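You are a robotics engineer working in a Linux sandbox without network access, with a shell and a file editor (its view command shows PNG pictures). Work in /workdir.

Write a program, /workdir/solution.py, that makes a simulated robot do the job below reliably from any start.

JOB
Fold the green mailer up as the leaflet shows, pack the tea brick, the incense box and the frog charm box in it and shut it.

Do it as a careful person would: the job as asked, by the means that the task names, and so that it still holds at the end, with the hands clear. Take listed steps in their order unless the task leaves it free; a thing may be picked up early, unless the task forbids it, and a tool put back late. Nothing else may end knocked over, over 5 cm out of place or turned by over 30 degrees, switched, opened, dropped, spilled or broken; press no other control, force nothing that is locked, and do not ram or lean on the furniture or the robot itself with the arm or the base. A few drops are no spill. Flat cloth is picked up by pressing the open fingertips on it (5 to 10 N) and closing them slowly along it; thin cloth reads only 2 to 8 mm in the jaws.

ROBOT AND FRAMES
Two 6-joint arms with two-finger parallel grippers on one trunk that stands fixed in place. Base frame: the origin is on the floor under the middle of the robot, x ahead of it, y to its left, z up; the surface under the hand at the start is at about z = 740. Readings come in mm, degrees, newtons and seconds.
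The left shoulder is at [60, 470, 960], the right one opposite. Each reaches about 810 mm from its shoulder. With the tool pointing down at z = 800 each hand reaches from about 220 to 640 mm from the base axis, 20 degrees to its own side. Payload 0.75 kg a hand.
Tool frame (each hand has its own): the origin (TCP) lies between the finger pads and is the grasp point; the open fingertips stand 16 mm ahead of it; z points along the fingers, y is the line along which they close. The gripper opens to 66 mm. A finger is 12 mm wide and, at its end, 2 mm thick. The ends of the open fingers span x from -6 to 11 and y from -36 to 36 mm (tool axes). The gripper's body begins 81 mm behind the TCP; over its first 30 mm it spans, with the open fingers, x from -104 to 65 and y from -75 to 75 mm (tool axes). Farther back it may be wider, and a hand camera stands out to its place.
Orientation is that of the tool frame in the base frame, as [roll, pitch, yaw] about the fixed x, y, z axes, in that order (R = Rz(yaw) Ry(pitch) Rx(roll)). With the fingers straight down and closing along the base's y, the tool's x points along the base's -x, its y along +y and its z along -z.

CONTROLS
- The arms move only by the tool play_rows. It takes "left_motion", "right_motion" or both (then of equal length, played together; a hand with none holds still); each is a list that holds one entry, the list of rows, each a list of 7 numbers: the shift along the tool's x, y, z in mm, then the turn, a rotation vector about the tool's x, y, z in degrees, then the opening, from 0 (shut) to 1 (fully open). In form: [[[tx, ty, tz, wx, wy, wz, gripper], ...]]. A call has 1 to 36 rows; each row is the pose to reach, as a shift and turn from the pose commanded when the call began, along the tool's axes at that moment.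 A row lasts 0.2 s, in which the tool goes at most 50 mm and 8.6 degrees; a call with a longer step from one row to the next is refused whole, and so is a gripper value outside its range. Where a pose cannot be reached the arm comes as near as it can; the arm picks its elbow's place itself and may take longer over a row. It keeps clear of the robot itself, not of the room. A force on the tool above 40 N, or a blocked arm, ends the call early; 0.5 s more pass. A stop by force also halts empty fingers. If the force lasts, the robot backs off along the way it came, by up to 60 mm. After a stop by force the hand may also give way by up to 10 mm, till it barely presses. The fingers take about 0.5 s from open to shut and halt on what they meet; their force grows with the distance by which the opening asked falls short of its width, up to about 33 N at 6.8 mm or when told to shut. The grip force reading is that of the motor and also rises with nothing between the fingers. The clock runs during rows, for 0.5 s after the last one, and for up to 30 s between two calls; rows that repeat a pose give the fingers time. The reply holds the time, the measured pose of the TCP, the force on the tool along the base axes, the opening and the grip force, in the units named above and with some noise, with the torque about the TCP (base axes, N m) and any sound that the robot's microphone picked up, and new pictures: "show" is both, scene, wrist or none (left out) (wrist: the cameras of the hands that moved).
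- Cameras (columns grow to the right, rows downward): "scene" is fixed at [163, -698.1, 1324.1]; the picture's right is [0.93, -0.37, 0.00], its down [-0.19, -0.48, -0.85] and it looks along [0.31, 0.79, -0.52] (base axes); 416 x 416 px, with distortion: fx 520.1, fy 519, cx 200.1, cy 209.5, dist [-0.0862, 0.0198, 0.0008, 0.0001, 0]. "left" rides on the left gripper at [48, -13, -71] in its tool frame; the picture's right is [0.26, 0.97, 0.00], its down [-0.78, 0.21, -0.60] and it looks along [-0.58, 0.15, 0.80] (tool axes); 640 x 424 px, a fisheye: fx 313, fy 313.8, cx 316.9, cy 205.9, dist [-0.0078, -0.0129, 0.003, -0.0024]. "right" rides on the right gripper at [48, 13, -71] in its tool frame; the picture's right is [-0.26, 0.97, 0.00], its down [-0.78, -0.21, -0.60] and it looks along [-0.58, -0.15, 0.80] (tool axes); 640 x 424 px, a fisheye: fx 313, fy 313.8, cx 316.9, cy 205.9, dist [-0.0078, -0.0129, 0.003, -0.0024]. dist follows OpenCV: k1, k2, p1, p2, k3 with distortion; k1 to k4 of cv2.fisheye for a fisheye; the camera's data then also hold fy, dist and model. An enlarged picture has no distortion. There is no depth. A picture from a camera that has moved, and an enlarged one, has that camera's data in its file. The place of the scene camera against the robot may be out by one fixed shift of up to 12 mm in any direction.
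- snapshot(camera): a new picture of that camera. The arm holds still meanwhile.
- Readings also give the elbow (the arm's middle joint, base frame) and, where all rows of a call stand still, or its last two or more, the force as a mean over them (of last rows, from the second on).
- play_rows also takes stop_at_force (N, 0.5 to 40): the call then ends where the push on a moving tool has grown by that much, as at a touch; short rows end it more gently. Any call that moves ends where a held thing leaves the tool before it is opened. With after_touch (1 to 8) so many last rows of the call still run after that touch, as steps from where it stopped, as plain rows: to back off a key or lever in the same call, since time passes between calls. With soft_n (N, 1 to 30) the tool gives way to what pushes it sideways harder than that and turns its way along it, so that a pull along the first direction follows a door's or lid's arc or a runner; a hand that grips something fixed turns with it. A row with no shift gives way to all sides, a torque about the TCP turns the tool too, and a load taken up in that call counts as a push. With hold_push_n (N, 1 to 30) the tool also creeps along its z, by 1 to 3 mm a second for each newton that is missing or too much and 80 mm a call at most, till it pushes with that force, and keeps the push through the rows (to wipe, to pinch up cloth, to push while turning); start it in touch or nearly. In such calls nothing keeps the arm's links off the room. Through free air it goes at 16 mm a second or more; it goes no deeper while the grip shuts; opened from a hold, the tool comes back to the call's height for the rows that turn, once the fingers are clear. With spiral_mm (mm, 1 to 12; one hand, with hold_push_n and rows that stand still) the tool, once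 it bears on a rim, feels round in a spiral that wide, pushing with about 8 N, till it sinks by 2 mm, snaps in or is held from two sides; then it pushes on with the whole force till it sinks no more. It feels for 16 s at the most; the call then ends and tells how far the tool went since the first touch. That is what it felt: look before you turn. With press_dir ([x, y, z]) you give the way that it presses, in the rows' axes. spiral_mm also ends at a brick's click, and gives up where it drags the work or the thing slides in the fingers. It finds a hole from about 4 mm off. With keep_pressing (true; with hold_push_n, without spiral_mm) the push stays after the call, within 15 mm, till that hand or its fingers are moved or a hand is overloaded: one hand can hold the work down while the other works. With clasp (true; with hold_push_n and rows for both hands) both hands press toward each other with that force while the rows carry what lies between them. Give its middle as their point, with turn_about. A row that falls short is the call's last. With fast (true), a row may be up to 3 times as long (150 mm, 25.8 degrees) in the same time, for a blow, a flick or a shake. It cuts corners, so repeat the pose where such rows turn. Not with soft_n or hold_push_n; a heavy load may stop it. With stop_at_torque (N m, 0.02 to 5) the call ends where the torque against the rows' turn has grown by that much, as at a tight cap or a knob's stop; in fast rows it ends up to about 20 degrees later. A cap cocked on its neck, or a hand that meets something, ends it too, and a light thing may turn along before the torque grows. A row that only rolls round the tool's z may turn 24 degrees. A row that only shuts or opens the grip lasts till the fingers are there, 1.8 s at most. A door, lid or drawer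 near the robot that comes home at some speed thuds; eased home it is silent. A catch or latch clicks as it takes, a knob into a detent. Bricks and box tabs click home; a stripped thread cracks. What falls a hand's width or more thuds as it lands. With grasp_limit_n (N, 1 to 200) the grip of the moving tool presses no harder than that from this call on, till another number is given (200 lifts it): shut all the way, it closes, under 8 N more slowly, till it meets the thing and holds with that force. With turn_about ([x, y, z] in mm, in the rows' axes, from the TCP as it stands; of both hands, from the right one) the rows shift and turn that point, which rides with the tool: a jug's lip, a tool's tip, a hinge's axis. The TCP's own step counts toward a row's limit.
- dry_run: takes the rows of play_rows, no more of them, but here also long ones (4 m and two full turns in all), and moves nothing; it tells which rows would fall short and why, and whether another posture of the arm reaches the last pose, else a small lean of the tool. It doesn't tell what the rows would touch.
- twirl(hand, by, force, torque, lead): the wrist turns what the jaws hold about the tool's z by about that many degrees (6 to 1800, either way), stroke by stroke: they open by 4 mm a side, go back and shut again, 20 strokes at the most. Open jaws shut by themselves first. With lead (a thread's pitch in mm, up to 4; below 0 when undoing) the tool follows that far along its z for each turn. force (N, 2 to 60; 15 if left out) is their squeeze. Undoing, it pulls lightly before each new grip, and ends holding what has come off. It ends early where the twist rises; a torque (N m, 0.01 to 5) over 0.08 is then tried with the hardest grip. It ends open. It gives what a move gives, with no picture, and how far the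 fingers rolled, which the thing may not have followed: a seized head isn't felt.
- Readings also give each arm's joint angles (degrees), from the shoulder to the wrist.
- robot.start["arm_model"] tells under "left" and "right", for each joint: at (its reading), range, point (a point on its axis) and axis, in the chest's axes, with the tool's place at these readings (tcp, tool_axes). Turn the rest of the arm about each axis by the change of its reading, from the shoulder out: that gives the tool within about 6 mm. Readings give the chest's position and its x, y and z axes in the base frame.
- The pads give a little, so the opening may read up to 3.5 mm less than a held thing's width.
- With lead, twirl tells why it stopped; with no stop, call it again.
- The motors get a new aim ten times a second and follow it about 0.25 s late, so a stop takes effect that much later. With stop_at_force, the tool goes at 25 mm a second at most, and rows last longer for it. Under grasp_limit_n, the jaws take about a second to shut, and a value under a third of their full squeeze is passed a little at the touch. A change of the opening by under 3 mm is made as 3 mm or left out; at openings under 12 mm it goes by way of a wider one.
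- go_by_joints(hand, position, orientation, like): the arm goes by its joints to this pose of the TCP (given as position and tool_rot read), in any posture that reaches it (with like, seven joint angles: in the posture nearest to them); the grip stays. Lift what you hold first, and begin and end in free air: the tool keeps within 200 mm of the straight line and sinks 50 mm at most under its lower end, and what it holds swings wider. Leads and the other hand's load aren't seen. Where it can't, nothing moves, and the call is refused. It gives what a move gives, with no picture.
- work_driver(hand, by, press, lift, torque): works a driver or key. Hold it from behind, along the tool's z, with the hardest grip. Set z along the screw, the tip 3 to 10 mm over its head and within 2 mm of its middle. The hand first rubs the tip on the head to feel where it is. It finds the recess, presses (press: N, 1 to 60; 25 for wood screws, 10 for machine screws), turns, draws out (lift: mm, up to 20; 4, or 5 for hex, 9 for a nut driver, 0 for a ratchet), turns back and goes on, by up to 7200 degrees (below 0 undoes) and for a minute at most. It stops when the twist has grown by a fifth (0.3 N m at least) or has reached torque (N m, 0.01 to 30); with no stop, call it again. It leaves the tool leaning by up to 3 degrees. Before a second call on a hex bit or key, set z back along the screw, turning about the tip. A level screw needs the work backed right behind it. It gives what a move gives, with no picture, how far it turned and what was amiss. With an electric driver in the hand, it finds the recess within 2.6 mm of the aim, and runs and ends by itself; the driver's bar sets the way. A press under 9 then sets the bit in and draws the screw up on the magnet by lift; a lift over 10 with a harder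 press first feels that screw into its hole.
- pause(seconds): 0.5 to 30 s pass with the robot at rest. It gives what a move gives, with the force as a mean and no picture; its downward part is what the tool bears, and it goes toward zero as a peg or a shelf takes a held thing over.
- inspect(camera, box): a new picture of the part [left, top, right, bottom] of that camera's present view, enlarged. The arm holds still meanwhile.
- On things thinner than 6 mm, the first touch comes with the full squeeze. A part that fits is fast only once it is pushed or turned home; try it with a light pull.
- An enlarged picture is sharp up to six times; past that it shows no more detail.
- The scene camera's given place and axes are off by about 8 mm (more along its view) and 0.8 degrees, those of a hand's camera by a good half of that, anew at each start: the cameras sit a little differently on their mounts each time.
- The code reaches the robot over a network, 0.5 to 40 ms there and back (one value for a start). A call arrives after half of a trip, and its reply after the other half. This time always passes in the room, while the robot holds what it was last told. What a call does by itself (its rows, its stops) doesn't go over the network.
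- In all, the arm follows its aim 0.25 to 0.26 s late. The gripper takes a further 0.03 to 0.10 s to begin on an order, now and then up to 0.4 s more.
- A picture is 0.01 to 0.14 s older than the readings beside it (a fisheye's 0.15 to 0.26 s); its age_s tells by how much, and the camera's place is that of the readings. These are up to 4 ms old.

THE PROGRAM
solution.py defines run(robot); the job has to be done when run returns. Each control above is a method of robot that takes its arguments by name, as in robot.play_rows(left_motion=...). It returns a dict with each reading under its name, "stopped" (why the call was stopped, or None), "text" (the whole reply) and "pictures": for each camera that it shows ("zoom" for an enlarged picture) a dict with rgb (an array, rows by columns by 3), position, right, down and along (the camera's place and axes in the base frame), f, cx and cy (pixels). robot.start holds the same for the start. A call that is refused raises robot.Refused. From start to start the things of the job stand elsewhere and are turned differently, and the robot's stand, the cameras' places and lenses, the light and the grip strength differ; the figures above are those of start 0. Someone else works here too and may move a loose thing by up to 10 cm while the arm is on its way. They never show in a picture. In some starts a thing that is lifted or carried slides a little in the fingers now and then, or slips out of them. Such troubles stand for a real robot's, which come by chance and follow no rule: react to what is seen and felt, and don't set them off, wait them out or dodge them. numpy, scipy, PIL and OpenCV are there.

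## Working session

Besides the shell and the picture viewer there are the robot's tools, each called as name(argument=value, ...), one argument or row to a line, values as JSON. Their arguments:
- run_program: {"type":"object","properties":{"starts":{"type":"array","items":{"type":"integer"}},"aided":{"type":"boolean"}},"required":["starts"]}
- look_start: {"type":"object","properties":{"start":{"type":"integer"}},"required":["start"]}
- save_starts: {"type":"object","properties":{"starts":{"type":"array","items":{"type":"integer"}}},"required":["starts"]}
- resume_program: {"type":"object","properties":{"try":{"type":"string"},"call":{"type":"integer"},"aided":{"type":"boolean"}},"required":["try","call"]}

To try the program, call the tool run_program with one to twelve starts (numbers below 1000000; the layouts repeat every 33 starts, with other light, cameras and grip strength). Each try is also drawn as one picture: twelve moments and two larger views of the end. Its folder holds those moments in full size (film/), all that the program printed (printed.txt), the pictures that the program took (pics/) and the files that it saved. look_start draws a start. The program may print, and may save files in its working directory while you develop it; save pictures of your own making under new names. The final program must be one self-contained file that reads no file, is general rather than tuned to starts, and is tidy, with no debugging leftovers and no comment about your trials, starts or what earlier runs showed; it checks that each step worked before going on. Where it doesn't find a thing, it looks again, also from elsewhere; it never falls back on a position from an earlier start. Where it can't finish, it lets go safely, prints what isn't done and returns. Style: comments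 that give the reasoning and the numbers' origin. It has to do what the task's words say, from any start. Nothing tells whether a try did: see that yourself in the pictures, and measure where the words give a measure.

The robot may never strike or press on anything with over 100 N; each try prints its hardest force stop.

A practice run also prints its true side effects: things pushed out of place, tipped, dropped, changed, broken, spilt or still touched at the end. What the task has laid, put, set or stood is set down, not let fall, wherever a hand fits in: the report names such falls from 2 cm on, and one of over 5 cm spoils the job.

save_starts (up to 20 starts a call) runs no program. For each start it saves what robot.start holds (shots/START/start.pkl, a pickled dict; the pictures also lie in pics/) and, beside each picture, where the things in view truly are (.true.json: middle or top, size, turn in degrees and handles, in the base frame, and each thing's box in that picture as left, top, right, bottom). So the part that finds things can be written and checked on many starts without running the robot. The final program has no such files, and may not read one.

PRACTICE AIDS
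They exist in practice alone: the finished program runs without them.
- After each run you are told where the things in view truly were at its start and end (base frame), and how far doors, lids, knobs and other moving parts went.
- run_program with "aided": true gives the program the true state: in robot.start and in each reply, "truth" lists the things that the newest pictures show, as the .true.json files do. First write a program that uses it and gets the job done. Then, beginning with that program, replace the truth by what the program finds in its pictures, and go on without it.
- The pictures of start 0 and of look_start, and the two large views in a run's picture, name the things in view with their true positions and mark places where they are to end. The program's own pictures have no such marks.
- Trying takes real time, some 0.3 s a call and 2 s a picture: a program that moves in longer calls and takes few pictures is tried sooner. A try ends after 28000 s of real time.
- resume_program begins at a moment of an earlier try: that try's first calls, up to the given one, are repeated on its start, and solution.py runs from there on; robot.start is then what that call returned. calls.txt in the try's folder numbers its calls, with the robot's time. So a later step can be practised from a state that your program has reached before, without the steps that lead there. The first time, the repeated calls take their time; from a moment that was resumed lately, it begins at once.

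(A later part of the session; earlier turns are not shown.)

```bash
cd /workdir; python3 - <<'E'
import pickle
L=pickle.load(open('tmp/lay.pkl','rb'))
for k in range(33):
    l=L[k]; print(k,*['%s(%d,%d,%d)'%(n[:1],*l[n]['centre'][:2],l[n]['yaw']) for n in('green mailer','tea brick','incense box','frog charm box')])
E
```

```text
0 g(309,25,-65) t(473,244,-164) i(494,-119,6) f(559,-213,26)
1 g(355,115,-117) t(559,344,152) i(499,-146,-55) f(588,-175,-116)
2 g(245,-103,-92) t(529,277,173) i(540,-205,-133) f(553,-331,160)
3 g(342,55,-109) t(579,199,-59) i(560,-176,-109) f(450,-203,82)
4 g(314,-37,-107) t(591,302,-176) i(591,-298,76) f(505,-339,-179)
5 g(309,30,-84) t(446,246,71) i(415,-252,-166) f(293,-269,23)
6 g(260,7,-93) t(424,247,-97) i(340,-283,-109) f(465,-219,24)
7 g(317,63,-125) t(414,347,-149) i(614,-191,3) f(319,-303,161)
8 g(319,35,-99) t(484,343,-163) i(451,-265,-13) f(531,-176,119)
9 g(341,-35,-89) t(485,315,140) i(612,-179,156) f(458,-210,-148)
10 g(307,91,-106) t(493,356,175) i(469,-150,-18) f(554,-191,-7)
11 g(301,-23,-68) t(598,186,-117) i(498,-149,130) f(533,-333,-91)
12 g(287,-28,-94) t(461,264,-96) i(530,-182,127) f(403,-249,-151)
13 g(338,37,-81) t(495,279,-47) i(460,-281,114) f(507,-137,34)
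14 g(336,28,-83) t(613,257,-56) i(611,-247,165) f(409,-309,163)
15 g(300,86,-83) t(506,316,121) i(563,-66,-23) f(420,-176,163)
16 g(330,-129,-86) t(437,205,-101) i(341,-417,-5) f(468,-385,-30)
17 g(382,-42,-116) t(390,269,23) i(407,-294,151) f(547,-289,-166)
18 g(311,-37,-87) t(470,244,100) i(585,-204,-34) f(539,-322,-45)
19 g(334,112,-82) t(537,318,61) i(431,-199,112) f(615,-218,35)
20 g(243,-48,-82) t(483,245,-84) i(467,-272,-176) f(383,-267,99)
21 g(312,101,-119) t(530,280,147) i(390,-233,-118) f(506,-216,-59)
22 g(340,6,-85) t(444,275,142) i(358,-316,128) f(476,-252,73)
23 g(365,118,-81) t(466,354,-22) i(575,-132,123) f(525,-41,-141)
24 g(339,6,-117) t(572,203,-3) i(509,-306,166) f(409,-312,-116)
25 g(298,32,-69) t(406,322,-40) i(542,-233,124) f(325,-260,68)
26 g(270,-117,-104) t(521,165,-107) i(504,-309,30) f(329,-368,126)
27 g(345,-12,-78) t(569,204,139) i(384,-419,80) f(473,-331,-123)
28 g(334,52,-88) t(481,293,-70) i(513,-136,24) f(485,-242,136)
29 g(355,-64,-130) t(488,185,100) i(417,-330,8) f(538,-345,-56)
30 g(310,-38,-84) t(512,290,165) i(460,-271,-6) f(613,-210,70)
31 g(263,-39,-94) t(400,332,-1) i(431,-293,-68) f(527,-231,134)
32 g(338,-20,-52) t(390,294,169) i(584,-216,17) f(373,-249,-164)
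```

```bash
cd /workdir; for s in 79:245:280 72:266:290 75:250:272 77:275:297 84:236:256; do IFS=: read r a b <<< $s; echo "== $r"; awk -v a=$a -v b=$b '$1>=a&&$1<=b' runs/115_start$r/trace.txt | cut -c1-170; done
```

```text
== 79
245 look 1 0 mis 0 d 0.6 -0.7 -0.3 back=67 BE+=93
245 # folding the ears in 1 stage 1 [1] m 408 -0 -5 BE+=93
245 # folding the ears in 1 stage 0 [0] m 408 -0 -5 
245      choose (210, 0, (40, 25), (0, 15, 35)) 26.4
247      pin [  6. -40.   3.] [-0.   0.6 -0.8] 13.3
254      press [-1.  1. 21.]
255 look 1 0 mis 0 d 0.9 -0.6 -0.2
260 ! ['stopped in row 5 (left hand): the force on the tool passed its limit at 40 N (the readings are from after the stop); the commanded pose is now the measured one']
262 TROUBLE Trouble('a move was cut short: stopped in row 5 (left hand): the force on the tool passed its limit at 40 N (the readings are from after the stop); the comman
275 LOOK 2 0 mis 0 d 0.6 -0.3 -0.7 FE+=-5 WRONG FE+=4-9
275 # folding the ears in 1 stage 0 [1] m 437 -10 -19 back=72 FE+=4
275 # sliding the mailer into place 1 stage 0 [0] m 437 -10 -19 
275      slide [  0. 175.   4.] [ 0.  0. -1.]
276      slide [   0. -175.    4.] [ 0.  0. -1.]
280    slid at -101 164 3 miss -0.1 2.8 -1.0 F 9 1 14 gap 0.0 | oF -3 -3 8 | m 399.0 -2.0 -2.7 0.0 
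== 72
267 look 1 0 mis 0 d 1.2 1.9 0.5 back=70 BE+=90
267 # folding the ears in 1 stage 1 [1] m 408 -0 3 BE+=90
267 # folding the ears in 1 stage 0 [0] m 408 -0 3 
267      choose (210, 0, (40, 25), (0, 15, 35)) 25.7
269      pin [   0. -125.    3.] [-0.  0. -1.] 18.9
273      press [ 3.  3. 18.]
274 look 1 0 mis 0 d 1.0 1.6 0.5
279    in at -49 53 19 miss -1.2 0.2 -0.0 F -2 1 -1 gap 0.0 | oF 2 -0 15 | m 430.1 -2.1 -2.6 0.0 front=106 FE+=8
284 look 1 0 mis 0 d 1.1 1.9 0.6 front=86 FE+=8
284 # folding the ears in 1 stage 0 [1] m 423 -3 -2 front=86
284 # sliding the mailer into place 1 stage 0 [0] m 423 -3 -2 
288      slide [  0. 175.   4.] [ 0.  0. -1.]
289      slide [   0. -175.    4.] [ 0.  0. -1.]
== 75
256      press [ 2.  3. 20.]
257 look 1 0 mis 0 d 1.0 -0.5 -0.3
262    in at -28 76 22 miss 19.3 22.6 2.8 F -0 20 9 gap 0.0 | oF 2 -8 28 | m 431.0 -7.0 -15.1 1.0 front=108 FE+=16 S+=-3 T+=2
267 look 1 0 mis 0 d 0.7 -0.1 -0.4 front=86 FE+=2
267 # folding the ears in 1 stage 0 [1] m 426 -5 -15 front=86 FE+=2 S+=-0
267 # sliding the mailer into place 1 stage 0 [0] m 426 -5 -15 
272      slide [  0. 175.   4.] [ 0.  0. -1.]
== 77
281      press [ 1.  3. 20.]
282 look 1 0 mis 0 d 0.8 0.4 -0.0
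287    in at -49 53 19 miss -1.4 0.0 0.2 F -2 1 -0 gap 0.0 | oF 3 -1 20 | m 409.2 -1.8 -8.1 0.0 front=106 FE+=5
292 look 1 0 mis 0 d 0.7 1.4 -0.0 front=86 FE+=4
292 # folding the ears in 1 stage 0 [1] m 409 -3 -8 front=85
292 # sliding the mailer into place 1 stage 0 [0] m 409 -3 -8 
== 84
241      press [ 2.  3. 20.]
242 look 1 0 mis 0 d -0.1 0.7 0.0
247    in at -47 54 19 miss 0.4 0.6 -0.2 F -0 0 -1 gap 0.0 | oF 3 -3 20 | m 410.8 -4.6 -8.8 0.0 front=107 back=70 FE+=6
252 look 1 0 mis 0 d 0.5 0.0 0.0 front=87 FE+=5
252 # folding the ears in 1 stage 0 [1] m 417 -6 -9 front=86
252 # sliding the mailer into place 1 stage 0 [0] m 417 -6 -9 
```

```bash
cd /workdir; python3 dev/hold.py 115_start72 273 280 1 | cut -c1-220; python3 dev/hold.py 115_start77 281 288 1 | cut -c1-220; python3 dev/hold.py 115_start84 241 248 1 | cut -c1-220; rm -f trace.txt; for f in runs/10[89]_start*/trace.txt runs/11[05]_start*/trace.txt; do echo -n "$(echo $f | cut -c6-16) "; grep " in at -" $f | awk '{ok="?"; for(i=1;i<=NF;i++) if($i ~ /^FE/) ok=$i; printf "%s:%s ", $1, ok}'; echo; done
```

```text
273 play tip -47.0 210.5 233.7 aim -47.3 210.6 234.1 z -0.18 -0.84 -0.51 y -0.64 0.49 -0.59 gap 66.0 F 1 -0 -0 m 407.2 -1.9 2.9 tilt 0 front=86 back=70 tuck=6 FE+=-11 BE+=90 FE-=-11 BE-=-12
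275 play tip 132.2 352.1 219.4 aim 132.1 351.5 217.0 z 0.72 -0.05 -0.69 y 0.52 0.70 0.48 gap 20.0 F -0 1 -1 m 407.2 -1.9 2.9 tilt 0 
276 go_b tip 0.9 166.8 110.4 aim 132.2 351.5 217.0 z 0.32 -0.62 -0.72 y 0.68 -0.38 0.63 gap 20.0 F 0 -0 2 m 407.0 -1.9 2.9 tilt 0 
277 play tip -87.1 147.5 75.6 aim -89.1 149.4 72.9 z 0.01 -0.65 -0.76 y 0.50 -0.65 0.57 gap 0.0 F 1 -2 0 m 407.0 -2.0 3.0 tilt 0 
278 play tip -50.2 71.1 26.6 aim -67.2 51.6 18.8 z -0.18 -0.49 -0.85 y 0.23 -0.86 0.45 gap 0.0 F -5 4 2 m 422.0 -5.1 -2.9 tilt 0 front=111 FE+=8
279 play tip -68.4 51.6 18.8 aim -67.2 51.6 18.8 z -0.21 -0.37 -0.91 y 0.06 -0.93 0.36 gap 0.0 F -2 1 -1 m 422.0 -5.1 -2.9 tilt 0 front=106
280 play tip -52.4 133.2 71.7 aim -51.7 133.6 73.0 z -0.12 -0.59 -0.80 y 0.36 -0.78 0.52 gap 0.0 F 0 1 -1 m 421.9 -5.0 -2.9 tilt 0 
281 play tip -35.4 206.1 237.9 aim -35.6 205.3 238.2 z -0.05 -0.87 -0.49 y -0.70 0.38 -0.60 gap 65.8 F 0 0 -0 m 397.0 2.3 -1.3 tilt 0 front=84 back=68 tuck=7 FE+=-9 BE+=92 FE-=-9 BE-=-12
283 play tip 129.9 361.6 225.6 aim 129.4 360.7 225.1 z 0.75 -0.02 -0.66 y 0.47 0.72 0.51 gap 19.8 F -1 -1 0 m 397.0 2.0 -1.3 tilt 0 
284 go_b tip 38.0 188.7 130.2 aim 129.4 360.7 225.1 z 0.46 -0.56 -0.69 y 0.71 -0.22 0.66 gap 19.8 F 0 -0 1 m 397.0 2.0 -1.3 tilt 0 
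285 play tip -89.1 148.3 72.7 aim -89.9 149.0 71.9 z 0.00 -0.64 -0.77 y 0.50 -0.67 0.56 gap 0.0 F -1 0 -0 m 397.1 1.9 -1.5 tilt 0 
286 play tip -51.0 72.3 27.5 aim -65.8 51.7 18.8 z -0.18 -0.49 -0.85 y 0.24 -0.86 0.45 gap 0.0 F -6 3 3 m 408.9 -4.2 -8.6 tilt 0 front=111 FE+=1
287 play tip -67.2 51.5 19.0 aim -65.8 51.7 18.8 z -0.20 -0.37 -0.91 y 0.08 -0.93 0.36 gap 0.0 F -2 1 -0 m 408.9 -4.2 -8.6 tilt 0 front=106 FE+=5
288 play tip -51.3 134.0 71.8 aim -51.6 134.0 73.0 z -0.11 -0.59 -0.80 y 0.37 -0.77 0.52 gap 0.0 F 2 -1 -0 m 408.9 -4.2 -8.6 tilt 0 front=85
241 play tip -46.0 205.6 231.5 aim -47.4 206.0 230.5 z -0.04 -0.85 -0.53 y -0.68 0.41 -0.61 gap 66.1 F 0 -1 -1 m 404.2 0.2 -2.0 tilt 0 front=86 back=68 tuck=7 FE+=-12 BE+=91 FE-=-12 BE-=-12
243 play tip 126.7 373.5 244.8 aim 127.5 373.4 243.5 z 0.78 0.01 -0.63 y 0.42 0.74 0.53 gap 20.0 F -0 0 -1 m 404.2 0.2 -2.0 tilt 0 
244 go_b tip 40.6 190.7 137.9 aim 127.5 373.4 243.5 z 0.48 -0.56 -0.67 y 0.70 -0.21 0.68 gap 20.0 F 0 -0 2 m 404.2 0.2 -2.0 tilt 0 
245 play tip -88.7 149.2 74.4 aim -89.4 148.6 73.1 z 0.00 -0.64 -0.77 y 0.50 -0.67 0.56 gap 0.0 F -1 0 -0 m 404.1 0.3 -1.9 tilt 0 
246 play tip -50.1 80.2 27.3 aim -67.2 50.6 18.8 z -0.18 -0.49 -0.86 y 0.25 -0.86 0.44 gap 0.0 F -9 6 5 m 416.5 -5.4 -9.3 tilt 2 front=113 back=70 FE+=19 S+=-7 T+=5 S-=2
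247 play tip -66.5 52.1 18.6 aim -66.8 51.4 18.8 z -0.20 -0.37 -0.91 y 0.07 -0.93 0.37 gap 0.0 F -0 0 -1 m 416.3 -5.8 -9.0 tilt 0 front=107 FE+=6 S+=-0 T+=0 S-=1
248 play tip -52.9 133.6 72.2 aim -52.4 134.0 73.1 z -0.10 -0.59 -0.80 y 0.37 -0.77 0.52 gap 0.0 F -0 0 -1 m 416.3 -5.8 -9.0 tilt 0 front=86
108_start49 260:FE+=172 296:FE-=172 
108_start51 
108_start53 
108_start55 303:FE+=172 340:FE-=172 
108_start57 247:FE+=172 283:FE-=169 
108_start59 293:FE+=171 330:FE-=169 
108_start61 261:FE+=172 302:FE-=172 
108_start63 246:FE+=17 279:FE+=172 316:FE-=172 
109_start33 280:FE+=172 314:FE-=172 
109_start35 248:FE+=172 283:FE-=172 
109_start37 261:FE+=172 296:FE-=172 
109_start38 296:FE+=172 334:FE-=172 
109_start41 290:FE+=172 326:FE-=171 
109_start43 273:FE+=172 314:FE-=172 
109_start45 289:FE+=170 355:FE-=172 
109_start47 261:FE+=172 299:FE-=172 
110_start50 259:FE+=172 296:FE-=171 
110_start52 254:FE+=172 288:FE-=172 
110_start54 241:FE+=172 277:FE-=172 
110_start56 289:FE+=4 319:? 349:FE+=172 386:FE-=171 
110_start58 268:FE+=172 303:FE-=172 
110_start60 277:FE+=172 311:FE-=172 
110_start62 254:FE+=172 290:FE-=172 
110_start64 268:FE+=4 297:FE+=172 331:FE-=170 
110_start65 250:FE+=6 281:FE+=171 315:FE-=172 
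115_start67 290:FE+=172 339:FE-=172 
115_start69 285:FE+=172 321:FE-=172 
115_start72 279:FE+=8 308:FE+=172 345:FE-=170 
115_start73 284:FE+=172 323:FE-=172 
115_start75 262:FE+=16 294:FE+=172 335:FE-=172 
115_start77 287:FE+=5 321:FE+=172 358:FE-=172 
115_start79 295:FE+=171 329:FE-=172 
115_start81 251:FE+=172 289:FE-=171 
115_start84 247:FE+=6 278:FE+=172 316:FE-=172 
115_start86 275:FE+=172 311:FE-=172 
```

```bash
cd /workdir/src; wc -l *.py; cat mk.sh; cat a_math.py b_arm.py c_card.py
```

```text
    73 a_math.py
   168 b_arm.py
   162 c_card.py
   370 d_see.py
    61 dry.py
   296 e_move.py
    41 f_job.py
   502 g_fold.py
   111 h_shut.py
   173 i_pack.py
   161 j_plan.py
    72 k_look.py
    16 s_run.py
     5 t1.py
     5 t2.py
     5 t3.py
     9 t4.py
    30 t5.py
     8 t6.py
    15 t7.py
    90 z_dev.py
  2373 total
#!/bin/bash
# [ST="088_start25@382 088_start5@side1"] mk.sh trial.py embeds those states;  mk.sh alone builds the final program
cd /workdir/src; cat [a-s]_*.py > ../solution.py
if [ -n "$1" ]; then
  if [ -n "$ST" ]; then python3 - >> ../solution.py <<PY
import glob,sys,os,pickle
out=[]
for spec in '$ST'.split():
    d,name=spec.split('@'); d='/workdir/runs/'+d; marks=[l.split() for l in open(d+'/marks.txt')]
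    n=int(name if name.isdigit() else dict(marks)[name]); f=f'{d}/at_{n}.pkl'
    if not os.path.exists(f):
        st=pickle.load(open(d+'/state_%s.pkl'%[m for m,c in marks if int(c)<=n][-1],'rb'))
        e=[x for x in pickle.load(open(d+'/log.pkl','rb')) if x['n']==n][0]
        if name.isdigit():
            for k in(1,-1): st['arms'][k].update(e['arm'][k])
            st['mailer']=e['mailer']; st['rest'].update(n=n,side=e['side'],seen={},t=e.get('time',0))
        pickle.dump(st,open(f,'wb'))
    out.append(open(f,'rb').read()); print(spec,n,file=sys.stderr)
print('STATE=',out)
PY
  fi
  cat z_dev.py "$@" >> ../solution.py
fi
python3 -m py_compile ../solution.py
import copy
import itertools
import re

import cv2
import numpy as np
from scipy.optimize import least_squares
from scipy.spatial import KDTree
from scipy.spatial.transform import Rotation

# Units are mm, degrees and newtons throughout.
X, Y, UP = np.eye(3)
NONE = np.zeros(3)
TABLE, TABLE_EDGE = 740.0, 250  # the height of its top, and an x beyond which there is sure to be table


class Trouble(Exception):
    """A step did not work; the text says what is amiss."""


def vec(*numbers):
    return np.array(numbers, float)


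def sin(angle):
    return np.sin(np.radians(angle))


def cos(angle):
    return np.cos(np.radians(angle))


def atan2(y, x):
    return np.degrees(np.arctan2(y, x))


def wrap(angle):
    return (angle + 180) % 360 - 180


def norm(v):
    return float(np.linalg.norm(v))


def turn(vector):
    return Rotation.from_rotvec(np.radians(vector)).as_matrix()


def turn_of(matrix):
    return np.degrees(Rotation.from_matrix(matrix).as_rotvec())


def ry(angle):
    c, s = cos(angle), sin(angle)
    return np.array([[c, 0, s], [0, 1, 0], [-s, 0, c]])


def rz(angle):
    c, s = cos(angle), sin(angle)
    return np.array([[c, -s, 0], [s, c, 0], [0, 0, 1]])


def upright(yaw, lean_x=0, lean_y=0):
    """A tool that points down with its camera looking toward `yaw` (it closes across that way),
    then leant so that the wrist goes toward +x and +y by the given angles."""
    return turn([-lean_y, lean_x, 0]) @ rz(yaw) @ ry(180)


def steps(first, last, most):
    """Values after `first` up to `last`, at most `most` apart."""
    return np.linspace(first, last, int(np.ceil(abs(last - first) / most - 1e-9)) + 1)[1:]


# ---------------------------------------------------------------------------------------------------------------
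# Arms and hands

# The hand in its tool frame, measured in the cameras' pictures. A finger tapers: for each z, its least and
# greatest x and its thickness. The blocks are the finger rail, the motor, the two cameras and the wrist.
TIP = vec(3.5, 0, 16)
FINGER = np.array([(-72, -23, 24, 31), (-62, -23, 24, 31), (-50, -31, 32, 27), (-41, -27, 28, 26), (-29, -22, 21, 23),
                   (-14, -14.5, 16, 16.5), (4, -6, 11, 8), (10, -2.5, 8, 4.5), (16, .5, 6.5, 1.5)])
BLOCKS = np.array([[(-30, -79, -98), (30, 79, -72)], [(-42, -36, -135), (35, 36, -72)],
                   [(35, -24, -92), (63, 24, -70)], [(-118, -23, -130), (-75, 23, -97)],
                   [(-85, -20, -136), (-40, 20, -110)], [(-30, -30, -230), (30, 30, -135)]], float)
# The trunk's deck overhangs the near edge of the table: how far it juts out, and its lower and upper side.
DECK = (175, 815, 855)


def block_points(low, high, spacing=12):
    axes = [np.linspace(a, b, int((b - a) / spacing) + 2) for a, b in zip(low, high)]
    points = np.stack(np.meshgrid(*axes, indexing='ij'), -1).reshape(-1, 3)
    return points[((points == low) | (points == high)).any(1)]


BODY_POINTS = np.vstack([block_points(*block) for block in BLOCKS])
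FINGER_POINTS = np.array([(x, y, z) for z, a, b, t in FINGER for x in np.linspace(a, b, 4) for y in (0, t / 2, t)])


def hand_points(tcp, axes, grip):
    finger = FINGER_POINTS + 33 * grip * Y
    return np.vstack([finger, finger * [1, -1, 1], BODY_POINTS]) @ axes.T + tcp


def hand_distance(tcp, axes, grip, points):
    """How near the given points come to a hand; 0 where one is inside it, and 50 at most."""
    local = (points - tcp) @ axes
    local = local[(np.abs(local + (28, 0, 107)) < (140, 130, 173)).all(1)]
    if not len(local):
        return 50.0
    outside = np.maximum(np.abs(local - BLOCKS.mean(1)[:, None]) - np.diff(BLOCKS, axis=1) / 2, 0)
    body = np.sqrt(np.einsum('bpk,bpk->bp', outside, outside).min())
    x, y, z = local[:, 0], np.abs(local[:, 1]) - 33 * grip, local[:, 2]
    low, high, thick = (np.interp(z, FINGER[:, 0], FINGER[:, k]) for k in (1, 2, 3))
    gaps = np.c_[.9 * np.maximum(low - x, x - high), np.maximum(-y, .9 * (y - thick)), np.maximum(z - 16, -72 - z)]
    return min(body, np.linalg.norm(np.maximum(gaps, 0), axis=1).min(), 50.0)


def deck_distance(points):
    front, low, high = DECK
    above = np.maximum(points[:, 2] - high, low - points[:, 2])
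    return np.hypot(np.maximum(points[:, 0] - front, 0), np.maximum(above, 0)).min()


def leaflet_distance(points):
    """The leaflet leans back by 30 degrees behind the work, so the hands keep on this side of such a plane."""
    return ((580 - points[:, 0]) * cos(30) + (points[:, 2] - TABLE) * sin(30)).min()


def clutter_distance(points):
    """Other people's things stand at the table's two ends, up to 130 mm high."""
    return np.maximum(330 - np.abs(points[:, 1]), points[:, 2] - TABLE - 130).min()


class Arm:
    """One arm: its kinematics, its calibration and what it was last told."""

    REAL = [0, 1, 3, 4, 5, 6]  # the third of the seven joints listed is fixed

    def __init__(self, start, name):
        model = start['arm_model'][name]
        points = np.array(model['point'])[self.REAL]
        self.name, self.sign = name, 1 if name == 'left' else -1
        self.limits = np.array(model['range'])[self.REAL]
        self.shoulder = points[1] + np.round(start['chest position'])
        upper = points[2] - points[1]
        self.upper, self.fore = norm(upper), norm(points[4] - points[2])
        self.reach = norm(model['tcp'] - points[4])
        self.kink = atan2(norm(upper[:2]), upper[2]) - model['at'][1]
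        # What the readings are off by: six joint zeros, the arm's foot, the camera's place and its turn.
        self.errors = np.zeros(15)
        self.read(start)
        self.goal, self.sent = self.q.copy(), self.q.copy()
        self.grip, self.push = self.gap / 66, NONE
        self.load = None  # the item that it carries
        # For the posture from which it watches the mailer: what its camera is still off by, and where it sees
        # green that is not the mailer's.
        self.watch_error, self.other_green = np.zeros(6), None

    def chain(self, q):
        """TCP, tool axes, and a point and the axis of each joint."""
        waist = rz(-self.sign * q[0])
        forearm = waist @ ry(q[1] + q[2])
        rolled = forearm @ rz(-self.sign * q[3])
        tool = rolled @ ry(q[4]) @ rz(-self.sign * q[5])
        elbow = self.shoulder + self.upper * waist @ vec(sin(q[1] + self.kink), 0, cos(q[1] + self.kink))
        wrist = elbow + self.fore * forearm[:, 2]
        points = np.array([self.shoulder, self.shoulder, elbow, wrist, wrist, wrist])
        axes = np.array([-self.sign * UP, waist[:, 1], waist[:, 1], -self.sign * forearm[:, 2], rolled[:, 1],
                         -self.sign * tool[:, 2]])
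        return wrist + self.reach * tool[:, 2], tool, points, axes

    def jacobian(self, q):
        tcp, _, points, axes = self.chain(q)
        return np.vstack([np.radians(np.cross(axes, tcp - points).T), axes.T])

    def read(self, reply):
        """Take the readings over. The pose is given more finely than the joints, so it refines them."""
        if self.name + '_position' not in reply:
            return
        q = np.array(reply[self.name + '_joint angles'])[self.REAL]
        tcp, tool = self.chain(q)[:2]
        seen = Rotation.from_euler('xyz', reply[self.name + '_tool_rot'], degrees=True).as_matrix()
        miss = np.r_[reply[self.name + '_position'] - tcp, turn_of(seen @ tool.T)]
        weight = vec(10, 10, 10, 20, 20, 20)
        system = np.vstack([self.jacobian(q) * weight[:, None], 30 * np.eye(6)])
        self.q = q + np.linalg.lstsq(system, np.r_[miss * weight, np.zeros(6)], rcond=None)[0]
        self.gap = reply[self.name + '_finger_gap']
        self.force = np.array(reply[self.name + '_wrist_force'])

    def pose(self, q, errors=None):
        """Where the TCP and its axes truly are when the joints read q."""
        errors = self.errors if errors is None else errors
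        tcp, tool = self.chain(q + errors[:6])[:2]
        return tcp + errors[6:9], tool

    def postures(self, tcp, tool):
        """The joint readings that give this true pose: none, or the wrist bent either way."""
        to_wrist = tcp - self.errors[6:9] - self.reach * tool[:, 2] - self.shoulder
        span, bearing = norm(to_wrist), atan2(to_wrist[1], to_wrist[0])
        if span > self.upper + self.fore - 2 or span < 100:
            return []
        slope = atan2(norm(to_wrist[:2]), to_wrist[2])
        upper = slope - np.degrees(np.arccos((self.upper ** 2 + span ** 2 - self.fore ** 2) / (2 * self.upper * span)))
        fore = slope + np.degrees(np.arccos((self.fore ** 2 + span ** 2 - self.upper ** 2) / (2 * self.fore * span)))
        rest = (rz(bearing) @ ry(fore)).T @ tool
        roll, bend = atan2(rest[1, 2], rest[0, 2]), atan2(norm(rest[:2, 2]), rest[2, 2])
        spin = atan2(rest[2, 1], -rest[2, 0])
        found = [vec(-self.sign * bearing, upper - self.kink, fore - upper + self.kink, -self.sign * wrap(roll + half),
                     way * bend, -self.sign * wrap(spin + half)) - self.errors[:6] for half, way in ((0, 1), (180, -1))]
        return [q for q in found if self.margin(q) > 1]

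    def margin(self, q):
        return min((q - self.limits[:, 0]).min(), (self.limits[:, 1] - q).min())

    def ease(self, q):
        """Degrees to spare before a joint's stop, or the stretched elbow or wrist, where control gets poor."""
        return min(self.margin(q) + 15, abs(q[4]), q[2] - self.kink)

    def command(self, q, heading):
        """The joints to ask for so that the soft arm is at q and exerts self.push, its joints going the ways `heading`.

        Sag, friction band and stiffness (N m per degree) are fitted to the gap between commands and readings.
        """
        tcp, _, points, axes = self.chain(q)
        at_wrist, at_tcp = (-(np.cross(p - points, UP) * axes).sum(1) for p in (points[4], tcp))
        sag = vec(0, -1.22 * at_wrist[1] / 400, -.33 * at_wrist[2] / 250, -.0023 * at_tcp[3], -.001 * at_tcp[4], 0)
        band = vec(.18, 1.05 * at_wrist[1] / 400, .4 * at_wrist[2] / 250, .15, .25, .15)
        torque = np.cross(axes, tcp - points) @ self.push / 1000
        # Under load the friction is less sure, so a lead that would take from the push is left out.
        heading = np.where(heading * torque < -.3, 0, heading)
        return q + sag + band * heading + torque / vec(2.6, 3.8, 6.2, 1.1, 2.2, .5)

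    def camera(self, picture, q, errors=None):
        """A picture of the hand's camera, with the camera put where it truly was."""
        errors = self.errors if errors is None else errors
        (read_at, read_axes), (at, axes) = self.chain(q)[:2], self.pose(q, errors)
        change = axes @ turn(errors[12:]) @ read_axes.T
        place = at + axes @ (read_axes.T @ (picture['position'] - read_at) + errors[9:12])
        return dict(picture, position=place, **{k: change @ picture[k] for k in ('right', 'down', 'along')})


# ---------------------------------------------------------------------------------------------------------------
# The mailer
#
# Its frame has the origin on the table under the middle of the base, x toward the lid and y to the left. The
# die-cut was measured in enlarged pictures of the flat blank. The card is 3 mm thick and hinges about its middle.

CARD = 3.0
WALL, LID, TUCK, TUCK_END = 50.5, 117.6, 215.0, 277.7  # creases and end along x
EAR, WING, SIDE, TOP, INNER, INNER_END = 84.9, 77.1, 88.3, 155.2, 162.1, 228.1  # and along y
SIDE_CREASES = [('side', 1), ('top', 1), ('inner', 1)]
# Where the mailer is worked on (x, y, yaw): aslant while it is flat and long, then square before the robot.
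SLANT_PLACES, SQUARE_PLACE = [(350, -8, 45), (350, 8, -45)], (396, 0, 0)
BASE_POINTS = [(6, -40), (6, -20), (0, -40), (0, -20), (0, -55)]


def both(half):
    return half + [(x, -y) for x, y in half[::-1]]


def mirrored(outline, x=1, y=1):
    return [(a * x, b * y) for a, b in outline][::x * y]


def die_cut():
    """For each panel: the one it hangs on, the way from that to it, its crease's distance that way, its outline."""
    ear = [(116, EAR), (114.6, 106.7), (99.8, 132.1), (58, 132.1), (54.1, 128.2), (53.8, EAR)]
    wing = [(210.2, WING), (189.2, 135.8), (162, 135.8), (138.9, 115.7), (126.6, 99.5), (121.3, 85.1), (120.3, WING)]
    panels = {
        'base': (None, X, 0, both([(WALL, SIDE), (-WALL, SIDE)])),
        'front': ('base', -X, WALL, both([(-WALL, 86), (-117.8, 86), (-117.8, 10.8), (-110, 7.7), (-107, 2)])),
        'back': ('base', X, WALL, both([(LID, 86), (WALL, 86)])),
        'lid': ('back', X, LID, both([(TUCK, 78.1), (LID, 78.1)])),
        'tuck': ('lid', X, TUCK, both([(TUCK_END, 51.1), (274.6, 61.4), (266.3, 69.6), (255.8, 72.8), (TUCK, 72.8)]))}
    for s in (1, -1):
        panels['front ear', s] = ('front', s * Y, EAR, mirrored(ear, -1, s))
        panels['back ear', s] = ('back', s * Y, EAR, mirrored(ear, 1, s))
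        panels['wing', s] = ('lid', s * Y, WING, mirrored(wing, 1, s))
        panels['side', s] = ('base', s * Y, SIDE, mirrored([(52, SIDE), (52, TOP), (-52, TOP), (-52, SIDE)], 1, s))
        panels['top', s] = (('side', s), s * Y, TOP, mirrored([(48, TOP), (48, INNER), (-48, INNER), (-48, TOP)], 1, s))
        panels['inner', s] = (('top', s), s * Y, INNER, mirrored(
            [(48, INNER), (45, INNER_END), (9, INNER_END), (8, 231.2), (-8, 231.2), (-9, INNER_END), (-45, INNER_END),
             (-48, INNER)], 1, s))
    return {name: (parent, way, crease, np.c_[outline, np.full(len(outline), CARD / 2)])
            for name, (parent, way, crease, outline) in panels.items()}


def fill(outline, spacing=7):
    """Points over a flat panel and along its edges."""
    low, high = outline.min(0), outline.max(0)
    contour = outline[:, :2].astype(np.float32)
    inside = [(x, y, CARD / 2) for x in np.arange(low[0], high[0], spacing) for y in np.arange(low[1], high[1], spacing)
              if cv2.pointPolygonTest(contour, (x, y), False) > 0]
    edges = [np.linspace(a, b, int(norm(b - a) / spacing) + 2) for a, b in zip(outline, np.roll(outline, -1, 0))]
    return np.vstack([np.reshape(inside, (-1, 3))] + edges)


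PANELS = die_cut()
PANEL_POINTS = {name: fill(panel[3]) for name, panel in PANELS.items()}
CREASES = list(PANELS)[1:]  # each is named after the panel that it carries
FURTHER_CREASES = {'back': ['lid'], 'lid': ['tuck'], **{('side', s): [('top', s), ('inner', s)] for s in (1, -1)},
                   **{('top', s): [('inner', s)] for s in (1, -1)}}  # the parallel ones that each carries


def fold_range(name):
    """The angles that a crease can take."""
    return {'front': (-1, 165), 'back': (-1, 165), 'lid': (-30, 100), 'side': (-1, 92), 'top': (-6, 115), 'inner': (-6, 125)}.get(
        name if isinstance(name, str) else name[0], (-35, 175))


def folded(folds, axes=np.eye(3), shift=NONE):
    """For each panel the turn and shift that take it from the flat blank to its place."""
    placed = {None: (axes, shift)}
    for name, (parent, way, crease, _) in PANELS.items():
        axes, shift = placed[parent]
        hinge, fold = way * crease + UP * CARD / 2, turn(np.cross(way, UP) * folds.get(name, 0))
        placed[name] = axes @ fold, shift + axes @ (hinge - fold @ hinge)
    return placed


def set_after(angle):
    """Where a crease comes to rest after being bent this far: it keeps a good half, beyond the first 10 degrees."""
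    return .57 * max(angle - 10, 0)


class Flap:
    """Creases that are bent together, and the point of a panel's cut edge by which they are worked."""

    def __init__(self, creases, panel, edge):
        self.creases, self.panel, self.edge = creases, panel, edge
        self.way = PANELS[panel][1]

    def along(self, angle):
        """The way from the crease to the edge, when the flap is bent by `angle`."""
        return self.way * cos(angle) + UP * sin(angle)

    def tool(self, stance, lean):
        """A hand that leans the flap's way. The stance tells how far it looks, and leans, to the left of that."""
        look, aside = stance
        return turn(np.cross(UP, self.way) * lean) @ rz(atan2(self.way[1], self.way[0])) @ upright(look, 0, aside)


class Mailer:
    """Where the mailer lies and how far each crease is folded."""

    def __init__(self, x, y, yaw, folds=()):
        self.x, self.y, self.yaw = x, y, yaw
        self.folds = {**dict.fromkeys(PANELS, 0.0), **dict(folds)}

    @property
    def origin(self):
        return vec(self.x, self.y, TABLE)

    def changed(self, changes):
        """A copy with other values for 'x', 'y', 'yaw' or folds."""
        place = [changes.get(k, getattr(self, k)) for k in ('x', 'y', 'yaw')]
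        return Mailer(*place, {name: changes.get(name, fold) for name, fold in self.folds.items()})

    def value(self, key):
        return self.folds[key] if key in self.folds else getattr(self, key)

    def placements(self):
        return folded(self.folds, rz(self.yaw), self.origin)

    def cloud(self, without=()):
        placed = self.placements()
        return np.vstack([points @ placed[name][0].T + placed[name][1] for name, points in PANEL_POINTS.items()
                          if name not in without] + [np.zeros((0, 3))])


ASIDE = (0, 12, -12, 24, -24)
STANCES = list(itertools.product((90, -90), ASIDE))  # in which the jaws close across a flap's edge
FRONT_FLAP = Flap(['front'], 'front', (-117.8, 45))
TUCK_FLAP = Flap(['tuck'], 'tuck', (TUCK_END, 20))
INNER_FLAP = Flap(SIDE_CREASES[1:], ('inner', 1), (22, INNER_END))


class Item:
    """One of the three small boxes. Its yaw is that of its long side; the jaws close across that."""

    def __init__(self, name, size, text, hues):
        self.name, self.size, self.text, self.hues = name, vec(*size), text, hues
        self.at, self.yaw = None, 0.  # the middle of its underside, in the base frame

    def cloud(self):
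        half = self.size * (.5, .5, 0)
        return block_points(-half, self.size - half, 8) @ rz(self.yaw).T + self.at

    def looks(self, x, y):
        """For each of its hues: how much of it there is at these points of its top, and where that counts. Each box
        bears the same frog's head, scaled to its width, over a line of text."""
        length, width, _ = self.size
        u, v, inset = np.abs(x) / width, y / width, np.minimum(length / 2 - np.abs(x), width / 2 - np.abs(y))
        eye = np.hypot(u - .142, v - .27)
        ink = ((np.hypot(u / .277, (v - .107) / .18) < 1) | (eye < .092)) & (eye > .045)
        ink = ink + .5 * (np.abs(x) < self.text[0] / 2) * (np.abs(y + .278 * width) < self.text[1] / 2)
        return {hue: look for hue, look in zip(self.hues, (((inset > 0) - ink, inset > -6), (ink, inset > 2))) if hue}


# Name, size, the length and height of the text on top, and the hues of box and print that stand out from the table.
ITEMS = [('tea brick', (75, 46, 17), (61, 6.4), (None, 'red')), ('incense box', (70, 36, 16), (48, 8), ('purple', None)),
         ('frog charm box', (48, 44, 17), (40, 4.2), ('yellow', 'green'))]
```

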